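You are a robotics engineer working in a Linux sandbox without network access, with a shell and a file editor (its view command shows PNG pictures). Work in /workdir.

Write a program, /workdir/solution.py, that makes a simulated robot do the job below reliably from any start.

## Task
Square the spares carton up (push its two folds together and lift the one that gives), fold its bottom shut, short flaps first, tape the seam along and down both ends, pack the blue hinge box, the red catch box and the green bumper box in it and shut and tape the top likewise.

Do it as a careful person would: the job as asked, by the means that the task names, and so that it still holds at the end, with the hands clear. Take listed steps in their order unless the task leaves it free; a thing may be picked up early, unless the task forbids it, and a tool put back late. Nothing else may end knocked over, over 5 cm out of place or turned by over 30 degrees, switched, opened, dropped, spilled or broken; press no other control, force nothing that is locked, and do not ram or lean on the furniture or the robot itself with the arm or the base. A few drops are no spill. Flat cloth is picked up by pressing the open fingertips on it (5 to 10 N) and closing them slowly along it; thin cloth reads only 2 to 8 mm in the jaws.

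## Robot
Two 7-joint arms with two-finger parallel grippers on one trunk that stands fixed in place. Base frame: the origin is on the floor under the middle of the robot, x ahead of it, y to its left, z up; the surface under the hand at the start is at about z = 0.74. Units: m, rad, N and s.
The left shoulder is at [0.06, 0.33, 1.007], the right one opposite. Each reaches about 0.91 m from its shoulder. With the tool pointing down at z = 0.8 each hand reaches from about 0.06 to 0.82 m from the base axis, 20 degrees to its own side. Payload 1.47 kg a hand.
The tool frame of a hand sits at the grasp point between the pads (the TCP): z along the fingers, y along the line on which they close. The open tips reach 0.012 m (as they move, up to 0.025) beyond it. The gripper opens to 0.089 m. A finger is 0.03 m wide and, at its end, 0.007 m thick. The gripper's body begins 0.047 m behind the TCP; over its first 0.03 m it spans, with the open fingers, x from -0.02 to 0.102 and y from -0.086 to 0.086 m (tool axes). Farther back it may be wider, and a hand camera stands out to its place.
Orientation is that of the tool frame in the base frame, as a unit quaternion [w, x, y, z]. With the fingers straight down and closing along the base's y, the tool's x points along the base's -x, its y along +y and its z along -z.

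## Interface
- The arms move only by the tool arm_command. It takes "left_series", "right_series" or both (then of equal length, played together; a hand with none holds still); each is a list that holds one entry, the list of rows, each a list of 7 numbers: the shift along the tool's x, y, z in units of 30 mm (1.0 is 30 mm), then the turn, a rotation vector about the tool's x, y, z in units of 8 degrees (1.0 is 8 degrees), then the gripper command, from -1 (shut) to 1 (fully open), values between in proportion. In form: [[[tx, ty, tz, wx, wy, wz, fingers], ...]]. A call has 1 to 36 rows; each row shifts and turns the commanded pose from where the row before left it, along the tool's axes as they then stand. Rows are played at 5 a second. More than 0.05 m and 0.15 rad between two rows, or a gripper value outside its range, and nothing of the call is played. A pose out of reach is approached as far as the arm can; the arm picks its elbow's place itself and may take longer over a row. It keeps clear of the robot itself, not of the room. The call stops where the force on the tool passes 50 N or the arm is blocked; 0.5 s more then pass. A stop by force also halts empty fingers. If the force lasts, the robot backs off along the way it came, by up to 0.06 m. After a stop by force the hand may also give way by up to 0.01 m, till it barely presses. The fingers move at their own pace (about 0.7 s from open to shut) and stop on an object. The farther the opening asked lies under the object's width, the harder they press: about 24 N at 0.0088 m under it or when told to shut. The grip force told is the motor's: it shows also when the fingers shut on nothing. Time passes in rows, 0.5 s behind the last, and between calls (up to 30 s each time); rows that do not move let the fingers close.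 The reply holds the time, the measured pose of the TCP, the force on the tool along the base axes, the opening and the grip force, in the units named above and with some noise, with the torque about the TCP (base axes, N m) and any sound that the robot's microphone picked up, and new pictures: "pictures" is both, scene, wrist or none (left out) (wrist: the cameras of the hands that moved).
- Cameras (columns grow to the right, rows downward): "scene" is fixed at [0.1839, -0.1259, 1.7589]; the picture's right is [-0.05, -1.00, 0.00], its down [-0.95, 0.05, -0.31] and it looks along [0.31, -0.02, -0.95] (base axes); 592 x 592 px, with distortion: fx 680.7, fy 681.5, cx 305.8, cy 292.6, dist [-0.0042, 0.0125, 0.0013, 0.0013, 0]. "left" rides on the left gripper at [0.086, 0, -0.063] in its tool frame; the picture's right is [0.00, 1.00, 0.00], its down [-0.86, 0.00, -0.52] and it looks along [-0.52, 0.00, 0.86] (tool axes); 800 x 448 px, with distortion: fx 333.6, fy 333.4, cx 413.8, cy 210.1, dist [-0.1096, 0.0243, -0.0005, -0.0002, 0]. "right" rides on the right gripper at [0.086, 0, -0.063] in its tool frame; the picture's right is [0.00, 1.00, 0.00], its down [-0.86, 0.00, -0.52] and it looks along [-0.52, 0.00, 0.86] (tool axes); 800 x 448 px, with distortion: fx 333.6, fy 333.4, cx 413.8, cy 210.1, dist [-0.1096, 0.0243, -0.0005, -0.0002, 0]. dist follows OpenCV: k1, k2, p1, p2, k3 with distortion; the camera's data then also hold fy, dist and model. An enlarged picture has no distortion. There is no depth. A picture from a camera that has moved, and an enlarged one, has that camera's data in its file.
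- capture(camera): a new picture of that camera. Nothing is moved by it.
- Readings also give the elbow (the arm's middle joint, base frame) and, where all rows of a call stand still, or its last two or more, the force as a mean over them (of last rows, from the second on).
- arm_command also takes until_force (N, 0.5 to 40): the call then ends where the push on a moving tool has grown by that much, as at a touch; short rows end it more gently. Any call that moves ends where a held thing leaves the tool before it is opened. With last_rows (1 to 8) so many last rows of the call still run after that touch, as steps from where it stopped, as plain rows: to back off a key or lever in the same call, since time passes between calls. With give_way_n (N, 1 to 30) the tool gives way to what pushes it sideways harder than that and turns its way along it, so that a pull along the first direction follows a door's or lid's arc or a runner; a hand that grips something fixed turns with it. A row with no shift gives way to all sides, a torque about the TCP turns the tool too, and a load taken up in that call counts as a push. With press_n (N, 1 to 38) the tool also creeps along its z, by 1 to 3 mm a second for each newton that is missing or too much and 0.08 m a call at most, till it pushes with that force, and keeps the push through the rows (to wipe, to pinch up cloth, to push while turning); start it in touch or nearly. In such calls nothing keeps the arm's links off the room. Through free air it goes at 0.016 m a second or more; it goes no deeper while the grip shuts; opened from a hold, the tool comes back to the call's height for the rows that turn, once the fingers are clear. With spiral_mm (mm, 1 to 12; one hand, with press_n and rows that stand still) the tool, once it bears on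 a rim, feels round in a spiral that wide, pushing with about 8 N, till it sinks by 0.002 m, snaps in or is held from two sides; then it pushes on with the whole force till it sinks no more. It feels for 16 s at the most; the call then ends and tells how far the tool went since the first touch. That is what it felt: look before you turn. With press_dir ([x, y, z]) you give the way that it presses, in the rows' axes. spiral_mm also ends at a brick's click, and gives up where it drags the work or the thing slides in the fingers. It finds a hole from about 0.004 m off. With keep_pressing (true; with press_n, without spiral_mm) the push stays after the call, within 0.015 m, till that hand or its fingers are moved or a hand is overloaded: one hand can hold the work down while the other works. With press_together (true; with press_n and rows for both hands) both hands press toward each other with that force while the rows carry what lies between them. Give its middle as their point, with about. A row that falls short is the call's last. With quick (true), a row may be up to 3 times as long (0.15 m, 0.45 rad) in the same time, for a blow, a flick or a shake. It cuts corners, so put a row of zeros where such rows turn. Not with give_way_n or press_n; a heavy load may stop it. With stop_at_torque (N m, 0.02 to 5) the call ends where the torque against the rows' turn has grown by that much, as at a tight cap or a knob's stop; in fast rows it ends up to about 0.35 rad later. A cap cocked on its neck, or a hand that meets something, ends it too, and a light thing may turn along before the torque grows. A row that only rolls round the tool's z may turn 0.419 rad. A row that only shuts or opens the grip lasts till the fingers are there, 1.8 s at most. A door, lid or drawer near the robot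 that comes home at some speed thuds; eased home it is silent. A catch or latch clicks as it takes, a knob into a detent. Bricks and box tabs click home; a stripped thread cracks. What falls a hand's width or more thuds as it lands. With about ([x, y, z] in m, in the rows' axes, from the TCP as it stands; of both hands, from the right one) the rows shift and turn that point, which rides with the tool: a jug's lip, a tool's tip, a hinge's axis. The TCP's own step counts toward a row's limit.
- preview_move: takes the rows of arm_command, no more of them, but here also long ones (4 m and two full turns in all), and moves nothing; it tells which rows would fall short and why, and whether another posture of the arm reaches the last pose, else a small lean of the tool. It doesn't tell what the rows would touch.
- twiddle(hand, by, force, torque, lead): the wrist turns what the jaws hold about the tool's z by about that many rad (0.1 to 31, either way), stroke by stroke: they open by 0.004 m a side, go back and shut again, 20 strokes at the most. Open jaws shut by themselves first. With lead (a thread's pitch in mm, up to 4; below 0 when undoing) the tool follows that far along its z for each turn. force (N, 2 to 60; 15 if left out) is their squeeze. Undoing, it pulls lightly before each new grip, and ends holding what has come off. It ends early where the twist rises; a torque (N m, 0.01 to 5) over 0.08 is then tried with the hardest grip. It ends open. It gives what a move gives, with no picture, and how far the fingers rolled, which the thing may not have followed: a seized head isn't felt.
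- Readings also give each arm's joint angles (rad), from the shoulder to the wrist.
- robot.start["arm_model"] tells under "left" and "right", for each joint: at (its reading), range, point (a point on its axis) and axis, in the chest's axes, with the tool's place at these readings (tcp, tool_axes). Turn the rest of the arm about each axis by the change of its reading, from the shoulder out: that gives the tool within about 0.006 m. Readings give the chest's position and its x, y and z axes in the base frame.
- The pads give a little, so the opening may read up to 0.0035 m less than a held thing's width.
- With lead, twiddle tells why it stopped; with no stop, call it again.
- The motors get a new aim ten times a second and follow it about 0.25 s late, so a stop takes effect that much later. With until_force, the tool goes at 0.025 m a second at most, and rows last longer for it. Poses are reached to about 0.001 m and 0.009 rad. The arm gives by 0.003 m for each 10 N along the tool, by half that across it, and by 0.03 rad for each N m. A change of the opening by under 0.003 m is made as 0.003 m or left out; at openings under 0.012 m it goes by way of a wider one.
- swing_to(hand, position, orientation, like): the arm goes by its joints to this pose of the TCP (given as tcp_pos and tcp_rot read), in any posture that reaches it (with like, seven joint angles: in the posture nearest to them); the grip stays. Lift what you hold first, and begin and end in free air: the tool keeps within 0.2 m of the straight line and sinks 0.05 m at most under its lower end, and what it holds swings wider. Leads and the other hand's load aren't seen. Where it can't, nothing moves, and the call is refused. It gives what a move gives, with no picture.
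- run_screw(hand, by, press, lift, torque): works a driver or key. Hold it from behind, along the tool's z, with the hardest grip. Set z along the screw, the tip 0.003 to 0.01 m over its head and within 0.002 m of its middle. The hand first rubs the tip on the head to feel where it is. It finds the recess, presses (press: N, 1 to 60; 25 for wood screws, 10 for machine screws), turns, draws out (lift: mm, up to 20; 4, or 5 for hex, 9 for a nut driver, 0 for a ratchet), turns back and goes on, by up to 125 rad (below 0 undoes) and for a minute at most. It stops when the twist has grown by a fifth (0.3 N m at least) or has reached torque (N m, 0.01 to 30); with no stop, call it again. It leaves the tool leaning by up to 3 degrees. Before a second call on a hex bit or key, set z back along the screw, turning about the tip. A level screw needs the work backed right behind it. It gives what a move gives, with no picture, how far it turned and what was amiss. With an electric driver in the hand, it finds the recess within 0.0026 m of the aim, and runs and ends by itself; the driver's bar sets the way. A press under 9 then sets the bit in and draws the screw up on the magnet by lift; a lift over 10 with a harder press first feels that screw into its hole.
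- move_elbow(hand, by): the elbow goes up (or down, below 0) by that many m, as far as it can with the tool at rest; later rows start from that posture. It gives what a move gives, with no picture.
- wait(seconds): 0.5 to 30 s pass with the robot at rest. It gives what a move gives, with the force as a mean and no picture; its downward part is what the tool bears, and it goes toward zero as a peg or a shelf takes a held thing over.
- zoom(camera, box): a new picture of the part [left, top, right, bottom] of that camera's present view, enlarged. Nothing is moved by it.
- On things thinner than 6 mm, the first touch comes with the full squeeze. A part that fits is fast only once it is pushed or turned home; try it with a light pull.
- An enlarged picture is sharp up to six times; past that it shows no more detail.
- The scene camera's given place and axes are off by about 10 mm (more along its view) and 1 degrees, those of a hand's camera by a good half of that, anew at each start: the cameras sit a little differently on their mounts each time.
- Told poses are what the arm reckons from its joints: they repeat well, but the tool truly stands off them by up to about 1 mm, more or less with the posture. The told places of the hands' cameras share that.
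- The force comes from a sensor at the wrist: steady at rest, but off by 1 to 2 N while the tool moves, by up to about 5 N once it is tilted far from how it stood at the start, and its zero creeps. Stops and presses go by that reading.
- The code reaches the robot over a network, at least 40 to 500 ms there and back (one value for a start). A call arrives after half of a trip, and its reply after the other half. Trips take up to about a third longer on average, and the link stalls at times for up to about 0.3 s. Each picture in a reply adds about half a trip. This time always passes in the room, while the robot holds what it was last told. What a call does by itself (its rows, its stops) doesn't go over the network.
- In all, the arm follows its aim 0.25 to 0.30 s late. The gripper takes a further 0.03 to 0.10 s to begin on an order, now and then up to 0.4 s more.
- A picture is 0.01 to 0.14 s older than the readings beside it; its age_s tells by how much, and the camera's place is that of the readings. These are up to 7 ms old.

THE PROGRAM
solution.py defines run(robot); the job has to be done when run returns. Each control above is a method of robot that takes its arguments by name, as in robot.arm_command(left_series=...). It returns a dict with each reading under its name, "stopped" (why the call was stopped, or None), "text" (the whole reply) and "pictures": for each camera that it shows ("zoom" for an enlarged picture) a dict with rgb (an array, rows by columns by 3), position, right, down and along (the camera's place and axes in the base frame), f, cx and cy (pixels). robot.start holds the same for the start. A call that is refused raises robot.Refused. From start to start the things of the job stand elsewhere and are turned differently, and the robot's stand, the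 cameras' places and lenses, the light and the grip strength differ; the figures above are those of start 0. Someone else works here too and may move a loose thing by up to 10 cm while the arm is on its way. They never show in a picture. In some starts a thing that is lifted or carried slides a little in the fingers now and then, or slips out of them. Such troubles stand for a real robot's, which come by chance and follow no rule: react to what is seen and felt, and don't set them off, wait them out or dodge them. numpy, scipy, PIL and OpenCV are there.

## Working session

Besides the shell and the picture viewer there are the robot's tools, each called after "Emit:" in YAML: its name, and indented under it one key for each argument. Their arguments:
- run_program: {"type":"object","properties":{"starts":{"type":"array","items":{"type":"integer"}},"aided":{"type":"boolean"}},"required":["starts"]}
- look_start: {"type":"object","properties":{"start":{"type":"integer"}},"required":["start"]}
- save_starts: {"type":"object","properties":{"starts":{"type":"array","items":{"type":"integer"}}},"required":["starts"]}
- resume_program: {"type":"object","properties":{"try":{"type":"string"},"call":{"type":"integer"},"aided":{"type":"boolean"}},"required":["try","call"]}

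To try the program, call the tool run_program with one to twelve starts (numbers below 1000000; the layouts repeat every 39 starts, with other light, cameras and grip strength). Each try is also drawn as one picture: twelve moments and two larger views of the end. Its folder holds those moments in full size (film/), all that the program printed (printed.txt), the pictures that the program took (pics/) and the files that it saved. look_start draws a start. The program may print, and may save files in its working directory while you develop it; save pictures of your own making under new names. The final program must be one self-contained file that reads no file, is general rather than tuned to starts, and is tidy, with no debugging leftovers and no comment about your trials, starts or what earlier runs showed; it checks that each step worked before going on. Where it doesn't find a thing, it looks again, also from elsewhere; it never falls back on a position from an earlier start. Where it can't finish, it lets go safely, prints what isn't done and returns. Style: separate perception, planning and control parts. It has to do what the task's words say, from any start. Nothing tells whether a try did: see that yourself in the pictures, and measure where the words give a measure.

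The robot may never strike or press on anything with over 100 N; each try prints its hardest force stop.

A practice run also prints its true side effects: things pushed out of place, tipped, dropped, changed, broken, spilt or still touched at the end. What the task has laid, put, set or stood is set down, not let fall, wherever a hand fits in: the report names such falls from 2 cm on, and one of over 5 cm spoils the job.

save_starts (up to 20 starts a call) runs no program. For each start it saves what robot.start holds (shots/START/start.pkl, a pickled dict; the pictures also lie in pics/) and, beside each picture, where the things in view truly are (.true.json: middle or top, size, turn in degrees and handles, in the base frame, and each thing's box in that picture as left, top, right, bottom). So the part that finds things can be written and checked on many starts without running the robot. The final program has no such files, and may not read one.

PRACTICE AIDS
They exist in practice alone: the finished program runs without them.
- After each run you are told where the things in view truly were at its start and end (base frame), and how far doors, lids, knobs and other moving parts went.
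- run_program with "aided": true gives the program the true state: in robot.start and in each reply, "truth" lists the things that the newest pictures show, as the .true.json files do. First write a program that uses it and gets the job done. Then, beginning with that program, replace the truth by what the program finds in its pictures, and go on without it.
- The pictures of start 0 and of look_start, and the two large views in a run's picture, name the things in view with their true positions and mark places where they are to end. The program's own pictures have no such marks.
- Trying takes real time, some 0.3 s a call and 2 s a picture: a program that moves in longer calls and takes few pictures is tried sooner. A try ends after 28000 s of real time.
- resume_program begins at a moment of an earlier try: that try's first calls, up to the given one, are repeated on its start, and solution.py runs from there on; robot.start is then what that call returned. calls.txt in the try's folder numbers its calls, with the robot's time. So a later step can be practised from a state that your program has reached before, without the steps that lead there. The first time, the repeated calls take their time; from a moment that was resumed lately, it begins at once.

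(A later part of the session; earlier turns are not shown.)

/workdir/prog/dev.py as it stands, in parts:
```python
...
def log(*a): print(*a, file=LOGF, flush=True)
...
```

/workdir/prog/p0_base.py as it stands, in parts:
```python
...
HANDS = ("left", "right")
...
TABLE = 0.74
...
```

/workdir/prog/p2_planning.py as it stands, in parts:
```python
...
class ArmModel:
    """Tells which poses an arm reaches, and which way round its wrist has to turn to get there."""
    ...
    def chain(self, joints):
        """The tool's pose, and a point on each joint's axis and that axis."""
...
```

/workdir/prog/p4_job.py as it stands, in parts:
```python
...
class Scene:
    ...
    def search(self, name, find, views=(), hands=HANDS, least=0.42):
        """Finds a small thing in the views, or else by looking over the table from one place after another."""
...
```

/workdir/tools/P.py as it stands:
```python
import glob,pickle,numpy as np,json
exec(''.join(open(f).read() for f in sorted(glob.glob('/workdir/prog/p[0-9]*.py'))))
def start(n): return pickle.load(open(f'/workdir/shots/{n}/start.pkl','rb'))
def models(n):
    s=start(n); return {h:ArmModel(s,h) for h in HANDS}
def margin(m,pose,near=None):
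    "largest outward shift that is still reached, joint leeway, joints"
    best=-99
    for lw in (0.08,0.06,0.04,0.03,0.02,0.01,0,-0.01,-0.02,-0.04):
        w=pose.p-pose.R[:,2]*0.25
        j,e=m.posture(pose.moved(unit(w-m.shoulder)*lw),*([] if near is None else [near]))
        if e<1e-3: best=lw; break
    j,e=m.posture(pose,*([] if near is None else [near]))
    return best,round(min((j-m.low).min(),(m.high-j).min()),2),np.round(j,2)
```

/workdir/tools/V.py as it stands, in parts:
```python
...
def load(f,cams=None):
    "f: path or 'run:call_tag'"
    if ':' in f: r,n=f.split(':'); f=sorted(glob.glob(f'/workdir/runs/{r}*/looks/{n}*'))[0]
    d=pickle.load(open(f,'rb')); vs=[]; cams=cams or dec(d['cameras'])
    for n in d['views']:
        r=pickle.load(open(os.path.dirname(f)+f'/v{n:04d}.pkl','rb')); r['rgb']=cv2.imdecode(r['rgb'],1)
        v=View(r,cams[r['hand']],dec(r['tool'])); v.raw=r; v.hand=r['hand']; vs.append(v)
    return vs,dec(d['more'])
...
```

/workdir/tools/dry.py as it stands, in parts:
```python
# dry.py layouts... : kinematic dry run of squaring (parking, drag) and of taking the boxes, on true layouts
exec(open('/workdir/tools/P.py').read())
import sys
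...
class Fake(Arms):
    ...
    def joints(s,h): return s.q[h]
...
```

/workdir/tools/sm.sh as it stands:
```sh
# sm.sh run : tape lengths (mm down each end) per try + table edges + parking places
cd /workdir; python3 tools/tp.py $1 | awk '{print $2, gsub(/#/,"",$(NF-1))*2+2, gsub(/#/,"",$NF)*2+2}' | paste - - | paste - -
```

```bash
cd /workdir; tools/sm.sh 079; grep -n "" runs/079_start154/log.txt | sed -n '/-- lay_tape/,/RETRY Failure(.the right/p' | head -150 | cut -c1-220
```

```text
218:-- lay_tape pose (-0.0574,-0.0170,0.0032) z(0.752,-0.000,-0.660) @186
219:[187] 434s x10 |l F(-2.7,-0.0,18.5) |r F(-1.4,-0.4,-4.5) g21.8/28
220:-- checked_hold pose (-0.0574,-0.0170,0.0032) z(0.752,-0.000,-0.660) @187
221:  >> find_gun_hold[1] pose (-0.0627,-0.0170,0.0022) z(0.764,-0.000,-0.645) s=0.88 0.3s
222:[189] 438s x10 |l F(-2.1,-1.2,5.5) |r F(-2.4,0.2,-0.7) !! stopped in row 10 (right hand): the held thing left the tool
223:[190] 441s x11 |l F(-2.1,-0.8,5.6) |r F(-2.0,0.0,-0.7)
224:[191] 444s x10 |l F(-1.9,-0.5,6.4) |r F(-1.6,-0.6,-0.7)
225:[192] 448s swing_to |l F(-2.2,-1.0,6.5) |r F(-1.6,-0.4,-0.6) rq(-0.44,0.34,-0.06,1.14,0.73,2.30,0.23) el(0.19,-0.40,1.27)
226:[193] 449s x2 |l F(-1.8,-0.1,6.1) |r F(-1.4,-0.6,-0.6)
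227:[194] 450s x6 |l F(-1.6,0.7,-0.2) e(0,0,-3)
228:!!!! RETRY Failure('a hand lost what it held') seal>tape>lay_tape>go>move
229:   snap 
230:-- let_go @195
231:[196] 452s x2 |l F(-1.7,1.0,0.1) e(0,0,-3)
232:-- return_gun @196
233:[197] 453s x2 |l F(-1.5,0.4,-0.2) e(0,1,-3)
234:[198] 456s x10 |l F(-0.0,0.2,-0.4) e(0,1,-3) |r F(-1.2,0.3,0.1)
235:  >> find_carton[2] bottom up (0.4403,-0.1886) h-126.8 a87.7 (52,89,53,95,0,-0,2,1) s=0.80 3.5s
236:-- carry bottom up (0.5000,-0.0600) h-102.0 a90.0 (52,89,53,95,0,-0,2,1) [0.26179939 0.26179939] @200
237:[201] 464s x14 |l F(0.9,-0.1,-2.0) |r F(-0.0,-0.6,0.0) e(1,1,-0)
238:[202] 467s x10 |l F(1.1,-0.0,-1.9) |r F(-0.3,-0.7,0.2)
239:[203] 471s x16 |l F(0.9,0.1,-2.2) |r F(-0.2,-0.5,0.3) e(-2,-0,1)
240:[204] 472s x3 |l F(-3.3,-0.4,-1.6) e(-4,1,-1) |r F(4.7,-0.1,-0.2)
241:[205] 473s x2 |l F(-8.9,-0.5,-1.7) e(-9,1,-1) |r F(10.3,-0.3,0.2) e(2,1,1)
242:[206] 477s x15 |l F(-7.8,-3.7,-2.3) e(-7,-1,-1) |r F(7.5,3.3,-0.9) e(3,3,1)
243:[207] 478s x6 |l F(-1.0,-0.5,-1.7) e(-8,-1,7) |r F(0.5,-0.1,-0.1) e(3,4,8) !! stopped in row 5 (right hand): touch
244:[208] 480s x5 |l F(0.4,0.3,-1.7) |r F(-0.9,-0.8,-0.4)
245:[209] 482s x5 |l F(0.6,0.3,-1.7) |r F(-1.0,-0.5,-0.4)
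246:[210] 485s x12 |l F(-0.0,0.1,-0.5) |r F(-1.1,1.1,0.1)
247:  >> find_carton[2] bottom up (0.5024,-0.0591) h-102.2 a90.4 (52,88,54,95,1,-1,1,1) s=0.85 3.1s
248:[213] 492s x12 |r F(-0.3,0.5,0.6)
249:[214] 493s x3 |r F(-0.1,0.6,0.8)
250:  >> find_gun[1] None s=0.00 0.0s
251:[216] 495s x2 |r F(-0.3,0.9,0.6)
252:[217] 496s x5 |r F(-0.5,0.5,0.6)
253:  >> find_gun[1] gun (0.7924,0.0878,0.7690) h-123.3 upside down s=0.38 0.9s
254:[219] 499s x5 |r F(0.1,0.6,0.6)
255:  >> find_gun[1] gun (0.7929,0.0864,0.7690) h-127.7 upside down s=0.46 0.9s
256:[221] 503s x10 |r F(-0.3,0.5,0.8)
257:  >> find_gun[1] gun (0.4912,0.2934,0.7690) h-125.6 s=0.28 0.8s
258:[223] 507s x10 |r F(-0.2,0.2,0.9)
259:[224] 508s x3 |r F(-0.1,0.3,0.8)
260:  >> find_gun[1] gun (0.7932,0.0896,0.7690) h-124.4 upside down s=0.51 0.9s
261:[226] 510s x2 |r F(-0.1,0.5,0.8)
262:[227] 513s x8 |r F(-0.3,0.6,0.6) e(-0,-0,1)
263:  >> find_gun[1] gun (0.7926,0.0878,0.7690) h-123.3 upside down s=0.37 0.7s
264:[229] 516s x5 |r F(-0.4,0.5,0.5)
265:  >> find_gun[1] gun (0.7918,0.0853,0.7690) h-127.8 upside down s=0.44 0.9s
266:[231] 520s x10 |r F(-0.4,0.3,0.4)
267:  >> find_gun[1] gun (0.4915,0.2943,0.7690) h-125.5 s=0.31 0.9s
268:-- lead_gun None @232
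269:[233] 527s x12 |l F(0.1,0.2,-0.3) |r F(-1.5,0.7,-0.2)
270:  >> find_carton[2] bottom up (0.5022,-0.0589) h-102.2 a90.2 (52,88,54,96,1,-1,1,1) s=0.84 2.2s
271:[236] 534s x14 |l F(-1.0,1.0,0.6) |r F(-0.4,0.2,0.3)
272:  >> find_box[4] blue (0.6510,0.3192) h9.3 s=0.84 2.0s
273:  >> find_box[4] red (0.4819,0.3217) h141.1 s=0.78 7.7s
274:  >> find_box[4] green (0.7407,0.2442) h146.4 s=0.72 1.9s
275:-- seal bottom up @238
276:-- bring_carton bottom up @238
277:-- carry bottom up (0.4400,-0.1800) h-127.0 a90.0 (52,88,54,96,1,-1,1,1) [0.26179939 0.26179939] @238
278:[239] 552s x24 |l F(0.3,0.3,-1.9) |r F(-1.2,-0.5,-0.3)
279:[240] 554s x9 |l F(0.7,0.1,-1.8) |r F(-1.2,-0.5,-0.3)
280:[241] 558s x16 |l F(0.4,0.1,-1.9) |r F(-1.2,-0.4,-0.4)
281:[242] 559s x2 |l F(-3.8,-0.4,-1.6) e(-2,1,0) |r F(3.0,-0.3,-0.2) e(2,1,-0)
282:[243] 560s x2 |l F(-8.5,-0.4,-1.0) e(-7,2,1) |r F(8.7,-0.1,-0.7) e(5,3,-0)
283:[244] 561s x2 |l F(-9.4,-0.9,-0.9) e(-8,3,0) |r F(8.5,-0.0,-1.0) e(6,3,-0)
284:[245] 565s x15 |l F(-8.2,3.4,-2.0) e(-7,5,0) |r F(8.5,-4.3,-0.4) e(4,-0,-0)
285:[246] 566s x6 |l F(-0.5,0.1,-1.7) e(-8,6,9) |r F(1.5,-1.5,0.3) e(4,0,8) !! stopped in row 5 (right hand): touch
286:[247] 568s x5 |l F(1.0,-0.6,-1.7) |r F(-0.4,-0.3,-0.2)
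287:[248] 570s x5 |l F(1.0,0.2,-2.4) e(0,0,-1) |r F(-0.5,-0.5,-0.1)
288:[249] 574s x14 |l F(-0.3,0.0,-0.4) |r F(-1.8,0.2,-0.1)
289:  >> find_carton[2] bottom up (0.4426,-0.1777) h-127.0 a90.4 (51,88,53,94,1,-1,1,1) s=0.81 2.4s
290:-- fold_long_flaps @251
291:[252] 581s x17 |l F(-1.5,0.8,0.1) e(-1,-1,-2) |r F(-2.4,-0.5,-0.4)
292:[253] 582s x2 |l F(-1.3,0.8,0.0) |r F(-2.6,-0.4,-0.3)
293:[254] 585s x14 |l F(-1.5,0.6,0.1) |r F(-2.6,-0.4,-0.5)
294:[255] 588s x9 |l F(-2.1,-0.3,1.0) |r F(-2.1,0.1,0.8)
295:[256] 590s x7 |l F(-1.9,-1.4,4.2) e(1,-0,2) |r F(-2.9,1.1,3.8) e(0,0,2)
296:[257] 591s x2 |l F(-1.8,-1.1,4.0) |r F(-1.1,0.3,8.7) e(0,0,4)
297:[258] 592s x2 |l F(-1.9,-0.8,3.8) |r F(-0.2,0.1,12.0) e(0,0,6)
298:[259] 597s x21 |l F(-2.4,-2.8,5.1) e(1,-0,3) |r F(-0.9,1.4,11.3)
299:[260] 598s x3 |l F(-2.8,-2.2,7.7) e(1,1,5) |r F(-0.7,1.3,11.5)
300:[261] 599s x2 |l F(-2.7,-3.5,12.5) e(1,1,8) |r F(-1.1,2.1,10.9)
301:[262] 600s x2 |l F(-3.6,-3.5,15.6) e(1,1,10) |r F(-1.1,1.9,10.9)
302:[263] 602s x9 |l F(-2.9,-0.8,14.5) |r F(-2.3,-0.6,-0.4)
303:[264] 604s x2 |l F(-3.8,-0.2,18.7) e(1,3,13) r(1.2,-0.3,-0.0)
304:[265] 604s x2 |l F(-3.9,-0.4,18.6) e(1,4,13) r(1.2,-0.3,-0.0)
305:[266] 606s x2 |l F(-3.2,0.2,18.4) e(1,4,13) r(1.2,-0.3,-0.0)
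306:[267] 607s x2 |l F(-3.2,0.2,18.2) |r F(-2.0,-0.7,-0.6)
307:[268] 611s x17 |l F(-3.1,-0.1,18.5) |r F(-1.6,-0.2,0.0)
308:  >> find_carton[1] bottom up (0.4442,-0.1799) h-126.9 a90.1 (85,83,54,83,1,0,3,1) s=0.75 1.6s
309:-- pick_gun @269
310:[270] 619s x28 |l F(-3.3,-0.8,18.8) |r F(-3.2,-1.0,-0.4) e(104,128,58) r(72.4,28.0,-65.2) !! right hand out of reach, : row 10 (row 10: the arm is stretched; short by 0.009 m and 0.122 rad) rq(-0.29,1.11,0.91,0.42,0.
311:[271] swing_to REFUSED it found no way there; nothing moved
312:!!!! RETRY Failure('the right arm found no way (it found no way there; nothing moved)') seal>pick_gun>see_gun>go_over>travel>swingbash: tools/sm.sh: Permission denied
```

View /workdir/runs/079_start154/film.png

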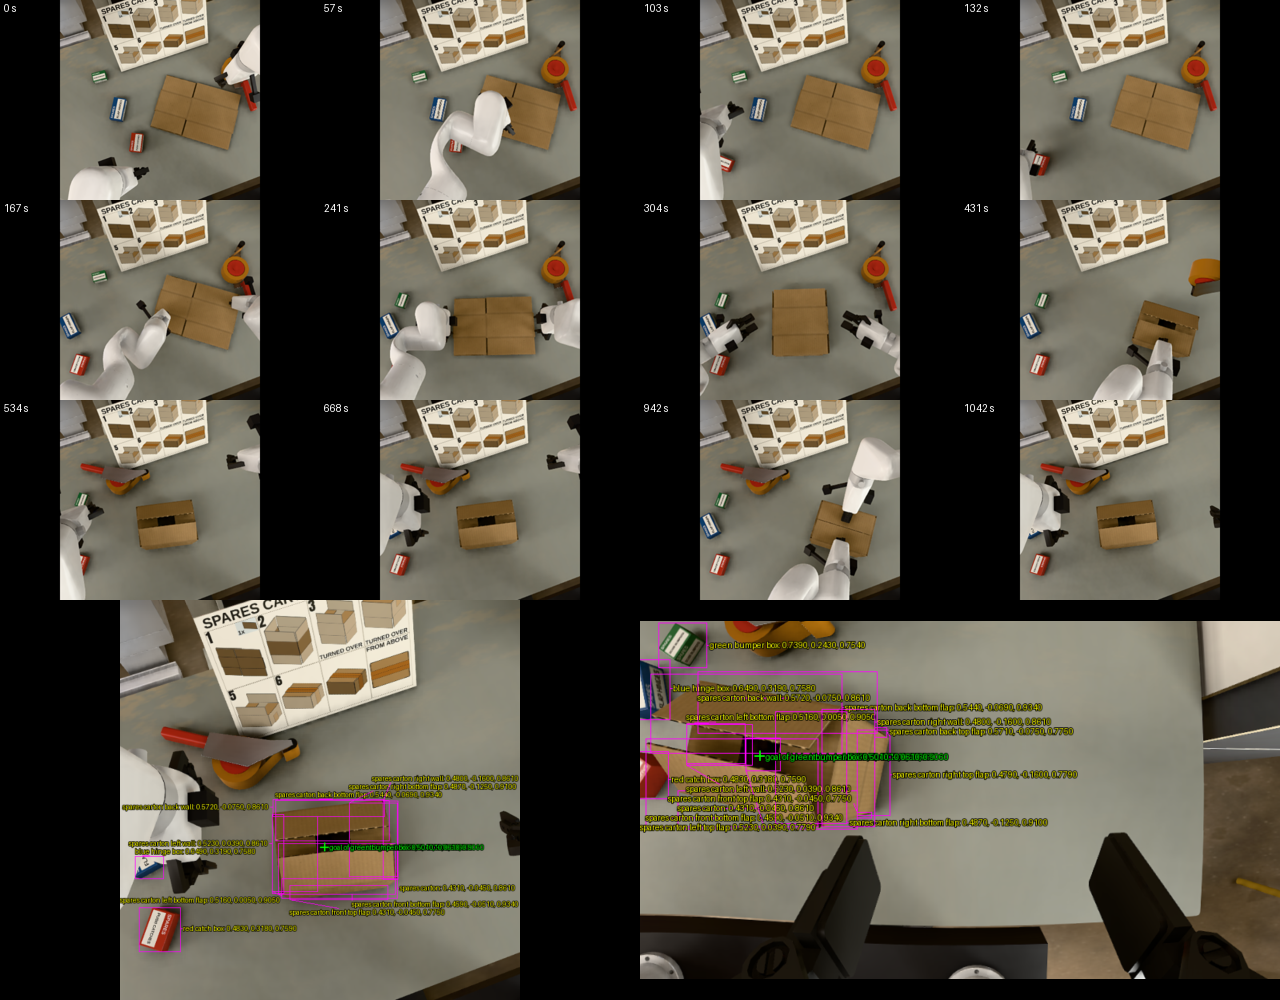

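```bash
cd /workdir; chmod +x tools/*.sh; tools/sm.sh 079; cat > tools/slips.py <<'E'
import glob,re,sys
n=0
for d in sorted(glob.glob('runs/0[6-9]*')+glob.glob('runs/1*')):
    try: L=open(d+'/log.txt').read().split('\n')
    except: continue
    if not any('==== step 0' in l for l in L): continue
    n+=1; t=0; step=''; tg=None; pick=''; holding=False; out=[]
    for i,l in enumerate(L):
        m=re.match(r'\[(\d+)\] (\d+)s',l)
        if m: t=int(m.group(2)); c=m.group(1)
        if l.startswith('-- '):
            step=l.split()[1]
            if step in('pick_box','pick_gun'): pick=l[3:22]; tg=None
        if m and re.search(r' g\d+\.\d/\d+',l) and tg is None: tg=t
        if 'RETRY' in l and 'lost' in l or 'RETRY' in l and 'slipped' in l: out.append(f'{pick} +{t-tg if tg else None}s @{c} {l.split(") ")[-1][-40:]}')
    if out: print(d[5:],out)
print(n)
E
python3 tools/slips.py; sed -n '/-- pick_gun/,/-- lay_tape/p' runs/079_start154/log.txt | head -24 | cut -c1-170
```

```text
bottom 64 60	upright 98 98	bottom 66 62	upright 98 98
bottom 64 60	upright 98 98	bottom 66 62	upright 98 98
070_start85 ['pick_box red Grasp( +Nones @298 pack>pack_box>go_over>go_over>rise']
070_start98 ['pick_box blue Grasp +Nones @359 pack>pack_box>go_over>go_over>rise', 'pick_box blue Grasp +Nones @379 pack>pack_box>go_over>go_over>rise']
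071_start117 ['pick_box blue Grasp +5s @285 pack>pack_box>go_over>go_over>travel']
077_start142 ['pick_box blue Grasp +4s @254 pack>pack_box>go_over>go_over>travel']
078_start145 ['pick_box green Gras +8s @95 genexpr>>park_box>put_box>set_down>touch']
078_start152 ['pick_box blue Grasp +9s @24 rk_boxes><genexpr>>park_box>put_box>move']
079_start154 ['pick_box red Grasp( +6s @23 >park_box>put_box>go_over>go_over>travel', 'pick_gun @176 +28s @194 seal>tape>lay_tape>go>move']
079_start155 ['pick_box red Grasp( +5s @331 pack>pack_box>go_over>go_over>travel']
079_start161 ['pick_gun @152 +3s @160 seal>pick_gun>move']
45
-- pick_gun @176
[177] 413s x14 |l F(-3.0,-0.2,18.5) |r F(-0.0,0.4,1.2)
[178] 415s x6 |l F(-2.9,-0.5,18.4) |r F(0.2,0.4,1.2)
  >> find_gun[1] gun (0.6056,-0.4289,0.7690) h-7.2 s=0.95 0.8s
[180] 418s x5 |l F(-2.6,0.0,18.4) |r F(-0.0,0.2,1.2) e(1,1,-0)
[181] 421s x12 |l F(-2.7,-0.0,18.3) |r F(0.1,0.3,1.1) e(1,1,0)
[182] 422s x3 |l F(-2.7,-0.1,18.4) |r F(0.3,0.1,1.0) e(1,2,0) g21.8/28
  >> find_gun_hold[1] pose (-0.0572,-0.0170,0.0039) z(0.733,0.000,-0.681) s=0.92 0.3s
[184] 425s x8 |l F(-2.9,-0.1,18.3) |r F(-0.1,0.4,-3.0) g21.8/28
-- tape @184
[185] 431s x24 |l F(-2.7,-0.2,18.5) |r F(-1.3,-0.4,-4.5) g21.8/28
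-- checked_hold pose (-0.0580,-0.0170,0.0030) z(0.731,0.000,-0.682) @185
  >> find_gun_hold[1] pose (-0.0574,-0.0170,0.0032) z(0.752,-0.000,-0.660) s=0.91 0.2s
-- lay_tape pose (-0.0574,-0.0170,0.0032) z(0.752,-0.000,-0.660) @186
-- pick_gun @269
[270] 619s x28 |l F(-3.3,-0.8,18.8) |r F(-3.2,-1.0,-0.4) e(104,128,58) r(72.4,28.0,-65.2) !! right hand out of reach, : row 10 (row 10: the arm is stretched; short by 0.0
[271] swing_to REFUSED it found no way there; nothing moved
!!!! RETRY Failure('the right arm found no way (it found no way there; nothing moved)') seal>pick_gun>see_gun>go_over>travel>swing
   snap 
-- let_go @272
[273] 622s x7 |l F(-1.6,0.7,0.0) e(1,-0,2)
-- return_gun @273
[274] 622s x2 |l F(-1.6,0.8,0.0)
[275] 626s x10 |l F(-0.2,0.1,-0.5) |r F(-1.4,-0.0,0.1)
```

```bash
cd /workdir; grep -E "^(--|====)" runs/079_start120/log.txt | sed -n '/step 4/,/step 5/p' | cut -c1-80; grep -h "find_gun_hold" runs/07[6-9]*/log.txt | sed -E 's/.*pose \(([-0-9.]*),[^,]*,([-0-9.]*)\) z\(([-0-9.]*),.*s=([0-9.]*).*/\1 \2 \3/' | awk '{if(NR>1) printf "%d\n", ($1-p)*1000+100.5; p=$1}' | sort -n | uniq -c | awk '{printf "%s:%s ", $2-100, $1}'; ls exp | tail -20; grep -h -A3 "RETRY" runs/079_start155/log.txt | head; sed -n '/RETRY/,/pack_box/p' runs/079_start155/log.txt | grep -E ">>|--" | head -20 | cut -c1-150
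```

```text
==== step 4 packing the boxes @240
-- pack @240
-- bring_carton upright @240
-- splay_long_flaps @240
-- bring_carton upright @249
-- park_boxes @249
-- pack_box blue @250
-- pick_box blue Grasp(hand='left', turn=0.0, lean=0.15707963267948966, depth=0.
-- bring_carton upright @267
-- park_boxes @267
-- pack_box red @267
-- pick_box red Grasp(hand='left', turn=0.0, lean=0.15707963267948966, depth=0.0
-- bring_carton upright @284
-- park_boxes @284
-- spread_boxes @284
-- pack_box green @290
-- pick_box green Grasp(hand='left', turn=3.141592653589793, lean=0.157079632679
==== step 5 shutting and taping the top @307
-8:1 -7:1 -6:2 -5:3 -4:2 -3:4 -1:59 0:211 1:26 2:13 3:4 4:2 5:7 6:2 7:1 10:1 e10.py
e11.py
e2.py
e3.py
e4.py
e40.py
e41.py
e5.py
e6.py
e7.py
e8.py
e9.py
gun.py
j1.py
r1.py
r2.py
x1.py
x2.py
x3.py
x4.py
!!!! RETRY Failure('a hand lost what it held') pack>pack_box>go_over>go_over>travel
   snap 
-- let_go @332
[333] 718s x1 |l F(-0.1,0.1,-0.6) !! hardest press of base, trunk or arm so far: 55 N stops so far: 1
-- let_go @332
  >> find_carton[2] upright (0.4489,-0.1910) h-128.9 a92.5 (-51,-0,-47,-0,90,89,88,90) s=0.83 2.9s
  >> find_box[4] red (0.6518,0.0652) h112.2 s=0.91 2.9s
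  >> find_box[4] red (0.6518,0.0652) h112.2 s=0.91 2.1s
  >> find_box[4] green (0.6811,0.2434) h102.9 s=0.76 1.9s
  >> find_box[4] green (0.6811,0.2434) h102.9 s=0.76 1.4s
-- pack @339
-- bring_carton upright @339
-- park_boxes @339
-- pack_box red @340
```

```bash
cd /workdir; grep -l "hardest press" runs/*/log.txt; grep -h "hardest press" runs/*/log.txt | cut -c1-200 | awk '!s[$NF $(NF-5)]++' | head; sed -n '/^\[32[0-9]\]/,/^\[336\]/p' runs/079_start155/log.txt | cut -c1-260 | head -40; grep -E "^(32[6-9]|33[0-6]) " runs/079_start155/joints.txt; grep -n -i "press" runs/079_start155/*.txt | grep -v log.txt | head -5; ls runs/079_start155 runs/079_start155/pics | head -30
```

```text
runs/077_start141/log.txt
runs/079_start155/log.txt
[231] 480s x31 |l F(-0.1,0.1,-0.2) e(-8,-0,26) r(0.2,1.7,0.1) |r F(-0.7,1.8,0.5) e(6,6,17) r(-0.3,0.9,-1.5) !! the left forearm leant on something, up to 49 N hardest press of base, trunk or arm so fa
[232] 482s x14 |l F(-0.2,-0.3,0.1) e(-2,2,46) r(1.2,-0.0,0.4) |r F(-0.8,1.6,0.7) e(1,-0,35) !! the left forearm leant on something, up to 58 N hardest press of base, trunk or arm so far: 58 N stops so
[233] 483s x5 |l F(0.4,-0.1,0.1) |r F(-1.0,1.4,0.8) !! the left forearm leant on something, up to 14 N hardest press of base, trunk or arm so far: 58 N stops so far: 2
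[245] 514s x6 |l F(-1.4,0.0,-0.2) e(-10,4,10) |r F(1.2,1.1,0.9) e(6,0,8) !! hardest press of base, trunk or arm so far: 58 N stops so far: 2 stopped in row 4 (right hand): touch
[257] 539s x15 |l F(-1.7,-0.0,-0.5) e(-142,-12,6) r(0.1,0.6,22.5) |r F(0.2,0.3,0.0) e(-108,73,6) r(0.1,-0.2,22.4) !! hardest press of base, trunk or arm so far: 58 N stops so far: 2 stopped in row 2 (
[276] 595s swing_to |l F(-0.3,-0.5,0.0) !! hardest press of base, trunk or arm so far: 58 N stops so far: 2 lq(0.00,-0.39,0.12,2.38,-0.10,1.07,1.11) el(-0.00,0.32,1.30)
[252] 542s x13 |l F(-1.4,-0.6,-0.5) e(-1,0,38) |r F(2.5,0.2,-0.5) e(-0,0,32) !! the left forearm leant on something, up to 56 N hardest press of base, trunk or arm so far: 55 N stops so far: 1 stopped
[253] 543s x5 |l F(-0.7,-0.1,-0.3) e(2,0,1) |r F(0.9,-0.3,-0.9) !! hardest press of base, trunk or arm so far: 55 N stops so far: 1
[295] 652s swing_to |l F(-0.4,0.3,-0.5) !! hardest press of base, trunk or arm so far: 55 N stops so far: 1 lq(0.04,-0.45,0.26,2.41,-0.04,1.12,1.26) el(-0.02,0.32,1.29)
[331] 717s x12 |l F(-0.0,0.5,-0.3) e(-270,-5,1) r(8.4,14.5,-25.5) !! heard: thud hardest press of base, trunk or arm so far: 55 N stops so far: 1 stopped in row 4 (left hand): the held thing left the 
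[320] 698s x18 |l F(0.2,0.3,-0.3) !! hardest press of base, trunk or arm so far: 55 N stops so far: 1
  >> find_carton[1] upright (0.4510,-0.1901) h-128.8 a92.4 (-52,0,-50,1,89,89,89,90) s=0.76 1.6s
  >> shows_inside[1] True 0.0s
-- bring_carton upright @321
-- park_boxes @321
-- pack_box red @321
-- pick_box red Grasp(hand='left', turn=3.141592653589793, lean=0.15707963267948966, depth=0.013) @321
[322] 704s x12 |l F(-0.1,0.2,-0.5) !! hardest press of base, trunk or arm so far: 55 N stops so far: 1
[323] 706s x5 |l F(0.0,0.4,-0.6) !! hardest press of base, trunk or arm so far: 55 N stops so far: 1
  >> find_box_again[1] red (0.7392,0.1379) h100.4 s=0.80 0.0s
[325] 708s x4 |l F(-0.3,0.1,-0.4) !! hardest press of base, trunk or arm so far: 55 N stops so far: 1
[326] 710s x8 |l F(-0.1,0.3,-0.4) !! hardest press of base, trunk or arm so far: 55 N stops so far: 1
  >> find_box_again[1] red (0.7388,0.1378) h100.4 s=0.56 0.0s
[328] 712s x3 |l F(-0.3,0.3,-0.3) g47.9/28 !! hardest press of base, trunk or arm so far: 55 N stops so far: 1
[329] 713s x4 |l F(-0.0,0.2,-1.3) g47.9/28 !! hardest press of base, trunk or arm so far: 55 N stops so far: 1
[330] 715s x4 |l F(-0.4,0.6,-1.1) g47.9/28 !! hardest press of base, trunk or arm so far: 55 N stops so far: 1
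[331] 717s x12 |l F(-0.0,0.5,-0.3) e(-270,-5,1) r(8.4,14.5,-25.5) !! heard: thud hardest press of base, trunk or arm so far: 55 N stops so far: 1 stopped in row 4 (left hand): the held thing left the tool
!!!! RETRY Failure('a hand lost what it held') pack>pack_box>go_over>go_over>travel
   snap 
-- let_go @332
[333] 718s x1 |l F(-0.1,0.1,-0.6) !! hardest press of base, trunk or arm so far: 55 N stops so far: 1
[334] 723s x20 |l F(-0.2,0.5,-0.6) |r F(0.0,0.1,0.3) !! hardest press of base, trunk or arm so far: 55 N stops so far: 1
  >> find_carton[2] upright (0.4489,-0.1910) h-128.9 a92.5 (-51,-0,-47,-0,90,89,88,90) s=0.83 2.9s
[337] 730s x14 |l F(-0.3,0.3,-0.5) |r F(-0.3,-0.5,0.0) !! hardest press of base, trunk or arm so far: 55 N stops so far: 1
  >> find_box[4] red (0.6518,0.0652) h112.2 s=0.91 2.9s
  >> find_box[4] red (0.6518,0.0652) h112.2 s=0.91 2.1s
  >> find_box[4] green (0.6811,0.2434) h102.9 s=0.76 1.9s
  >> find_box[4] green (0.6811,0.2434) h102.9 s=0.76 1.4s
-- pack @339
-- bring_carton upright @339
-- park_boxes @339
[340] 742s x7 |r F(-0.0,-0.4,-0.2) !! hardest press of base, trunk or arm so far: 55 N stops so far: 1
-- pack_box red @340
-- pick_box red Grasp(hand='left', turn=3.141592653589793, lean=0.15707963267948966, depth=0.013) @340
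[341] 746s x12 |l F(-0.3,0.0,-0.4) !! hardest press of base, trunk or arm so far: 55 N stops so far: 1
[342] 748s x5 |l F(-0.4,0.3,-0.5) !! hardest press of base, trunk or arm so far: 55 N stops so far: 1
  >> find_box_again[1] red (0.6520,0.0652) h111.8 s=0.85 0.0s
[344] 749s x4 |l F(-0.3,0.4,-0.4) !! hardest press of base, trunk or arm so far: 55 N stops so far: 1
[345] 751s x8 |l F(-0.2,0.5,-0.5) !! hardest press of base, trunk or arm so far: 55 N stops so far: 1
  >> find_box_again[1] red (0.6531,0.0650) h111.9 s=0.54 0.0s
326 (-0.14,1.14,0.73,1.04,-0.57,1.10,-0.92)(0.34,0.34,1.09) (-0.10,-0.44,-0.13,2.19,-0.06,1.38,-0.20)(-0.02,-0.33,1.29)
328 (-0.14,1.14,0.73,1.04,-0.57,1.10,-0.92)(0.34,0.34,1.09) (-0.10,-0.44,-0.13,2.19,-0.06,1.38,-0.20)(-0.02,-0.33,1.29)
329 (-0.14,1.07,0.74,1.00,-0.54,1.19,-0.93)(0.34,0.33,1.11) (-0.10,-0.44,-0.13,2.19,-0.06,1.38,-0.19)(-0.02,-0.33,1.29)
330 (-0.15,0.85,0.79,0.93,-0.44,1.45,-0.95)(0.31,0.33,1.17) (-0.10,-0.44,-0.13,2.19,-0.06,1.38,-0.19)(-0.02,-0.33,1.29)
331 (-0.21,0.62,0.92,1.42,-0.28,1.17,-0.47)(0.26,0.33,1.23) (-0.10,-0.44,-0.13,2.19,-0.06,1.38,-0.20)(-0.02,-0.33,1.29)
333 (-0.20,0.61,0.92,1.40,-0.28,1.19,-0.47)(0.26,0.33,1.23) (-0.10,-0.44,-0.13,2.19,-0.06,1.38,-0.20)(-0.02,-0.33,1.29)
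334 (0.16,0.27,0.55,1.46,-0.01,1.38,2.00)(0.18,0.28,1.28) (-0.11,0.07,0.03,1.65,0.12,1.51,0.95)(0.13,-0.34,1.30)
runs/079_start155:
calls.txt
film
film.png
joints.txt
log.txt
looks
pics
printed.txt
solution.py
states

runs/079_start155/pics:
000_left.json
000_left.png
000_right.json
000_right.png
000_scene.json
000_scene.png
006_left.json
006_left.png
007_right.json
007_right.png
010_left.json
010_left.png
011_right.json
011_right.png
013_left.json
013_left.png
014_right.json
```

```bash
cd /workdir; sed -n '/==== step 3/,/^\[255\]/p' runs/079_start155/log.txt | cut -c1-250; grep -E "^(24[0-9]|25[0-4]) " runs/079_start155/joints.txt | cut -c1-70; echo; grep -E "^(22[3-9]|23[0-3]) " runs/077_start141/joints.txt | cut -c1-70; grep -l "leant" runs/*/log.txt
```

```text
==== step 3 turning the carton over @244
-- bring_carton upright @244
-- carry lying (0.5000,-0.0600) h-102.0 a90.0 (2,-0,1,1,90,90,90,90) [ 0.34906585 -1.22173048] @244
[245] 524s x10 |l F(-0.7,0.2,-0.7) |r F(0.2,-0.6,-0.6)
[246] 527s x10 |l F(-0.5,0.3,-0.6) |r F(0.7,-1.0,-0.7)
[247] 530s x16 |l F(-0.8,0.0,-0.6) |r F(0.9,-0.8,-0.5)
[248] 532s x3 |l F(-4.6,-0.9,-0.3) e(-4,-1,-1) |r F(4.7,0.8,-0.8) e(2,1,1)
[249] 533s x2 |l F(-10.2,-2.5,0.1) e(-8,-1,-0) g60.9/4 |r F(10.3,2.2,-1.2) e(5,2,0) r(0.0,-0.1,-0.8) g60.9/3
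[250] 534s x2 |l F(-11.9,-3.2,0.3) e(-9,-1,-1) g61.2/4 |r F(12.4,2.5,-1.4) e(5,2,0) r(0.0,-0.2,-1.0) g60.9/4
[251] 540s x31 |l F(-1.7,-0.9,-0.4) e(-8,-3,22) r(-0.6,1.0,0.3) |r F(2.3,-0.5,-1.6) e(5,4,23) r(-0.3,0.5,-0.8) !! the left forearm leant on something, up to 19 N stops so far: 1 stopped in row 31 (left hand): the arm was blocked (forearm on something
[252] 542s x13 |l F(-1.4,-0.6,-0.5) e(-1,0,38) |r F(2.5,0.2,-0.5) e(-0,0,32) !! the left forearm leant on something, up to 56 N hardest press of base, trunk or arm so far: 55 N stops so far: 1 stopped in row 4 (right hand): touch
[253] 543s x5 |l F(-0.7,-0.1,-0.3) e(2,0,1) |r F(0.9,-0.3,-0.9) !! hardest press of base, trunk or arm so far: 55 N stops so far: 1
[254] 545s x4 |l F(-0.5,0.1,-0.7) |r F(0.7,-1.1,-0.9) !! hardest press of base, trunk or arm so far: 55 N stops so far: 1
[255] 550s x20 |l F(-0.6,0.5,-0.4) |r F(-0.1,0.1,-0.2) !! hardest press of base, trunk or arm so far: 55 N stops so far: 1
240 (-0.24,0.52,1.30,1.23,-0.39,1.64,2.25)(0.23,0.32,1.25) (-0.36,0.07
243 (-0.24,0.52,1.30,1.23,-0.39,1.64,2.25)(0.23,0.32,1.25) (-0.53,-0.6
245 (-0.22,1.13,1.34,0.96,-0.07,1.76,1.96)(0.33,0.34,1.12) (-0.61,-0.7
246 (-0.15,1.35,1.23,0.96,-0.20,1.62,1.79)(0.35,0.33,1.05) (-0.56,-0.3
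247 (-0.15,1.35,1.21,1.12,-0.20,1.45,1.81)(0.35,0.32,1.05) (-0.41,-0.2
248 (-0.15,1.35,1.21,1.13,-0.20,1.44,1.81)(0.35,0.32,1.05) (-0.40,-0.2
249 (-0.15,1.35,1.21,1.13,-0.19,1.44,1.81)(0.35,0.32,1.05) (-0.39,-0.2
250 (-0.14,1.35,1.21,1.13,-0.19,1.45,1.81)(0.35,0.32,1.05) (-0.39,-0.2
251 (-1.10,1.57,1.11,2.38,-0.91,-0.17,0.88)(0.23,0.57,0.98) (-0.21,0.1
252 (-1.10,1.57,1.11,2.38,-0.91,-0.17,0.87)(0.23,0.57,0.98) (-0.21,0.2
253 (-1.24,1.66,1.15,2.39,-0.91,-0.01,0.82)(0.20,0.59,0.96) (-0.27,0.2
254 (-1.29,1.43,1.43,2.47,-0.76,0.03,1.02)(0.19,0.59,1.04) (-0.22,-0.3

223 (-0.24,0.51,1.28,1.23,-0.38,1.64,2.24)(0.22,0.32,1.26) (-0.09,-0.6
225 (-0.23,1.11,1.32,0.96,-0.05,1.77,1.94)(0.33,0.34,1.12) (-0.22,-0.8
226 (-0.16,1.34,1.21,0.95,-0.19,1.62,1.78)(0.35,0.33,1.06) (-0.10,-0.5
227 (-0.16,1.34,1.19,1.13,-0.18,1.45,1.80)(0.35,0.33,1.06) (0.12,-0.33
228 (-0.15,1.34,1.19,1.14,-0.18,1.44,1.80)(0.35,0.33,1.06) (0.13,-0.33
229 (-0.15,1.34,1.19,1.13,-0.18,1.44,1.80)(0.35,0.33,1.06) (0.14,-0.33
230 (-0.15,1.34,1.19,1.13,-0.18,1.45,1.80)(0.35,0.33,1.06) (0.14,-0.33
231 (-1.10,1.57,1.12,2.38,-0.91,-0.17,0.87)(0.24,0.57,0.98) (0.42,0.23
232 (-1.10,1.59,1.12,2.38,-0.92,-0.18,0.85)(0.24,0.57,0.98) (0.41,0.26
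233 (-1.24,1.67,1.16,2.39,-0.93,-0.02,0.81)(0.20,0.59,0.96) (0.34,0.26
runs/076_start127/log.txt
runs/077_start141/log.txt
runs/079_start155/log.txt
```

```bash
cd /workdir; cat > tools/elb.py <<'E'
import glob,re,sys,numpy as np
for d in sorted(sum((glob.glob(f'runs/{a}*') for a in sys.argv[1:]),[])):
    J=[];tag={};cur=''
    for l in open(d+'/log.txt'):
        if l.startswith('-- '): cur=l.split()[1]
        m=re.match(r'\[(\d+)\]',l)
        if m: tag[int(m.group(1))]=cur
    for l in open(d+'/joints.txt'):
        J.append([float(x) for x in re.findall(r'-?\d+\.?\d*',l)])
    J=np.array(J)
    if not len(J): continue
    o=d[5:]
    for n,c in(('L',10),('R',20)):
        i=J[:,c].argmin(); o+=f'  {n} z{J[i,c]:.2f} x{J[i,c-2]:.2f} y{J[i,c-1]:.2f} @{int(J[i,0])} {tag[int(J[i,0])][:12]:12s}'
    print(o)
E
python3 tools/elb.py 077 078 079
```

```text
077_start134  L z1.10 x0.30 y0.18 @71 put_box       R z1.08 x0.34 y-0.27 @81 pick_box    
077_start135  L z0.97 x0.23 y0.57 @208 carry         R z1.17 x0.30 y-0.39 @324 fold_long_fl
077_start136  L z0.97 x0.23 y0.57 @226 carry         R z1.19 x0.28 y-0.40 @339 fold_long_fl
077_start138  L z0.96 x0.23 y0.57 @230 carry         R z1.17 x0.30 y-0.38 @345 fold_long_fl
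077_start139  L z0.96 x0.23 y0.57 @215 carry         R z1.16 x0.31 y-0.39 @325 fold_long_fl
077_start140  L z1.18 x0.27 y0.21 @7               R z1.21 x0.27 y-0.37 @72 let_go      
077_start141  L z0.96 x0.20 y0.59 @233 carry         R z1.21 x0.28 y-0.35 @145 fold_long_fl
077_start142  L z1.09 x0.34 y0.29 @229 carry         R z1.14 x0.30 y-0.45 @332 fold_long_fl
077_start143  L z0.97 x0.23 y0.57 @215 carry         R z1.18 x0.29 y-0.39 @325 fold_long_fl
078_start145  L z1.09 x0.34 y0.27 @299 carry         R z1.17 x0.30 y-0.39 @381 fold_long_fl
078_start146  L z1.04 x0.30 y0.16 @85 pick_box      R z1.00 x0.17 y-0.61 @240 carry       
078_start147  L z0.97 x0.23 y0.57 @230 carry         R z1.17 x0.30 y-0.39 @342 fold_long_fl
078_start149  L z0.97 x0.23 y0.57 @231 carry         R z1.17 x0.30 y-0.40 @344 fold_long_fl
078_start150  L z0.97 x0.23 y0.57 @203 carry         R z1.17 x0.30 y-0.39 @314 fold_long_fl
078_start151  L z1.09 x0.31 y0.19 @251 carry         R z0.98 x0.00 y-0.62 @122 carry       
078_start152  L z1.08 x0.35 y0.30 @267 carry         R z1.15 x0.32 y-0.32 @218 return_gun  
078_start179  L z1.07 x0.33 y0.21 @64 pick_box      R z0.91 x0.10 y-0.61 @217 carry       
079_start120  L z0.97 x0.24 y0.56 @205 carry         R z1.19 x0.29 y-0.39 @119 fold_long_fl
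079_start153  L z1.10 x0.33 y0.26 @250 carry         R z1.17 x0.30 y-0.38 @342 fold_long_fl
079_start154  L z1.09 x0.34 y0.28 @89 pick_box      R z1.08 x0.35 y-0.36 @425 pick_gun    
079_start155  L z0.96 x0.20 y0.59 @253 carry         R z1.17 x0.30 y-0.40 @397 fold_long_fl
079_start161  L z0.97 x0.23 y0.57 @295 carry         R z1.17 x0.28 y-0.45 @157 pick_gun    
```

```bash
cd /workdir; cat > tools/elb.py <<'E'
exec(open('/workdir/tools/P.py').read())
import sys
st=pickle.load(open('/workdir/shots/0/start.pkl','rb')); M={h:ArmModel(st,h) for h in HANDS}
W={}
for d in sorted(sum((glob.glob(f'/workdir/runs/{a}*') for a in sys.argv[1:]),[])):
    tag={};cur='';step=''
    for l in open(d+'/log.txt'):
        if l.startswith('===='): step=l.split()[2]
        if l.startswith('-- '): cur=step+' '+l.split()[1]+(' '+l.split()[2] if 'carry' in l else '')
        m=re.match(r'\[(\d+)\]',l)
        if m: tag[int(m.group(1))]=cur
        if 'leant' in l: print(d[-12:],l[:6],l[l.index('!!'):][:70].strip())
    for l in open(d+'/joints.txt'):
        v=[float(x) for x in re.findall(r'-?\d+\.?\d*',l)]
        for h,q in(('left',v[1:8]),('right',v[11:18])):
            t,p,a=M[h].chain(np.array(q)); P=np.array([p[3],p[4]+a[4]*.3,p[4],p[6]]); i=P[:,2].argmin()
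            k=(h,tag[int(v[0])]); W.setdefault(k,{}); 
            if P[i,2]<W[k].get(d,(9,))[0]: W[k][d]=(P[i,2],i,P[i],int(v[0]),q)
for k,w in sorted(W.items()):
    d=min(w,key=lambda d:w[d][0]); z,i,p,n,q=w[d]
    if z<.9: print(k,'%.3f'%(z-TABLE),['elbow','fore','wrist','j7'][i],p.round(2),d[-12:],n,q,' all:',np.sort([int(1000*(x[0]-TABLE)) for x in w.values()])[::3])
E
python3 tools/elb.py 076 077 078 079
```

```text
076_start127 [199]  !! the left forearm leant on something, up to 4 N stopped in row 6 (le
077_start141 [231]  !! the left forearm leant on something, up to 49 N hardest press of ba
077_start141 [232]  !! the left forearm leant on something, up to 58 N hardest press of ba
077_start141 [233]  !! the left forearm leant on something, up to 14 N hardest press of ba
079_start155 [251]  !! the left forearm leant on something, up to 19 N stops so far: 1 sto
079_start155 [252]  !! the left forearm leant on something, up to 56 N hardest press of ba
('left', '1 bend_past_square') 0.132 j7 [0.6  0.21 0.87] 076_start131 107 [0.21, 0.69, -0.06, 1.78, 0.94, 1.08, 0.77]  all: [132 132 133 134 134 135 135 135 136 137]
('left', '1 pick_box') 0.122 j7 [0.71 0.01 0.86] 078_start146 87 [0.71, 1.33, -0.59, 1.0, -0.3, 0.17, 1.11]  all: [121 162 166 168 171 173 175 176 178 180]
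('left', '1 pull_box') 0.156 j7 [0.79 0.25 0.9 ] 078_start146 50 [0.02, 1.25, 0.1, 0.98, -0.43, 0.04, 0.32]  all: [156]
('left', '1 put_box') 0.125 j7 [0.45 0.07 0.86] 078_start146 92 [1.45, 0.84, -0.85, 1.97, -0.03, 1.24, 2.33]  all: [124 161 167 169 171 175 177 178 179 182]
('left', '2 carry bottom') 0.103 j7 [0.52 0.22 0.84] 077_start143 113 [-0.47, 0.73, 0.63, 2.12, 1.63, 0.88, -0.9]  all: [102 102 103 103 103 104 104 104 105 105]
('left', '3 carry lying') 0.085 wrist [0.38 0.27 0.82] 076_start127 199 [-1.1, 1.67, 1.06, 2.34, -0.95, -0.15, 0.83]  all: [ 84 100 103 104 104 104 105 106 109 114]
('left', '3 carry upright') 0.110 j7 [0.49 0.2  0.85] 076_start127 212 [-1.01, 1.43, 1.11, 2.33, -0.55, -0.02, 1.03]  all: [110 111 112 113 113 115 115 116 116 118]
('right', '1 bend_past_square') 0.040 fore [ 0.48 -0.21  0.78] 078_start151 101 [1.81, -0.23, -1.64, 2.62, 0.48, 0.34, 0.04]  all: [40 48 50 51 52 52 53 54 55 55]
('right', '1 lift_fold') -0.012 fore [ 0.47 -0.28  0.73] 077_start139 71 [-0.19, 0.14, 0.29, 2.61, 0.66, 0.36, 1.39]  all: [-11 -10  -9  -8  -7  -6  -6  -5  -5   0]
('right', '1 pick_box') 0.061 fore [ 0.9 -0.1  0.8] 077_start134 87 [0.2, 1.13, 0.11, 1.02, -0.15, 0.56, 0.07]  all: [ 60 466 467 468 468 469 469 469 469 470]
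('right', '1 put_box') 0.042 fore [0.51 0.37 0.78] 077_start134 94 [0.83, 1.03, 0.22, 1.22, -0.35, 0.48, 0.22]  all: [ 42 466 467 468 468 469 469 469 469 470]
('right', '1 slide_carton') -0.059 fore [ 0.26 -0.26  0.68] 079_start153 67 [1.29, -0.11, -1.09, 3.04, 0.01, -0.21, 0.57]  all: [-59 -51 -39 -23 -21 -20 -20 -17 -15  -9]
('right', '2 carry bottom') -0.102 fore [ 0.36 -0.29  0.64] 076_start130 120 [-0.02, 0.34, 0.12, 2.68, 2.5, 1.23, -1.2]  all: [-101 -100  -99  -98  -98  -97  -96  -96  -95  -92]
('right', '2 pick_gun') -0.113 fore [ 0.42 -0.24  0.63] 078_start146 178 [2.29, -0.74, -2.42, 2.48, 0.23, -0.76, -0.66]  all: [-113 -104  -47  -23  -17  -15  -13   -6   -1    5]
('right', '2 return_gun') -0.134 fore [ 0.4  -0.42  0.61] 078_start151 203 [1.9, -0.72, -2.53, 2.49, -0.65, -0.54, -0.39]  all: [-133  -30  -26  -24  -23  -19  -12  -10    0    9]
('right', '3 carry lying') -0.109 fore [ 0.33 -0.34  0.63] 077_start139 215 [-0.14, 0.34, 0.08, 2.73, 2.3, 1.32, -1.23]  all: [-109 -105 -103 -102 -101 -100  -97  -86  -17   82]
('right', '3 carry upright') -0.074 fore [ 0.39 -0.38  0.67] 076_start127 213 [0.2, 0.27, -0.29, 2.67, 2.05, 1.1, -0.64]  all: [-74 -71 -71 -70 -70 -70 -69 -69 -66 -55]
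('right', '4 pick_box') 0.008 fore [ 0.89 -0.09  0.75] 078_start146 323 [0.29, 1.24, -0.01, 0.94, -1.28, 0.31, 1.52]  all: [  8 466 467 468 468 468 469 470 471 471]
('right', '4 put_box') 0.018 fore [0.73 0.24 0.76] 078_start146 331 [0.66, 1.29, 0.09, 0.85, -1.31, 0.47, 1.53]  all: [18]
('right', '5 checked_hold') 0.138 fore [ 0.41 -0.74  0.88] 078_start152 415 [-0.26, -0.01, -0.6, 2.41, 0.51, 1.8, -0.78]  all: [138 138 141 143 144 145 147 148 149 183]
('right', '5 fold_long_flaps') 0.153 fore [ 0.74 -0.26  0.89] 078_start152 364 [-0.17, 0.38, 0.27, 1.93, 0.38, 1.38, -0.95]  all: [153 158 159 161 163 164 166 167 168 195]
('right', '5 fold_short_flaps') 0.065 fore [ 0.45 -0.25  0.81] 076_start132 317 [0.07, -0.21, 0.16, 2.78, 0.75, 0.39, 1.76]  all: [65 65 67 67 69 69 70 73 75 98]
('right', '5 pick_gun') -0.076 fore [ 0.73 -0.51  0.66] 077_start134 377 [-0.68, 0.99, 0.42, 1.61, 0.44, -0.24, -0.81]  all: [-76 -24 -20 -18 -13 -10  -7  -1   5  19]
('right', '5 return_gun') -0.050 fore [ 0.76 -0.46  0.69] 077_start134 422 [-0.78, 1.05, 0.61, 1.59, 0.64, -0.33, -1.13]  all: [-50 -30 -27 -24 -17 -17 -14  -2   0   9]
```

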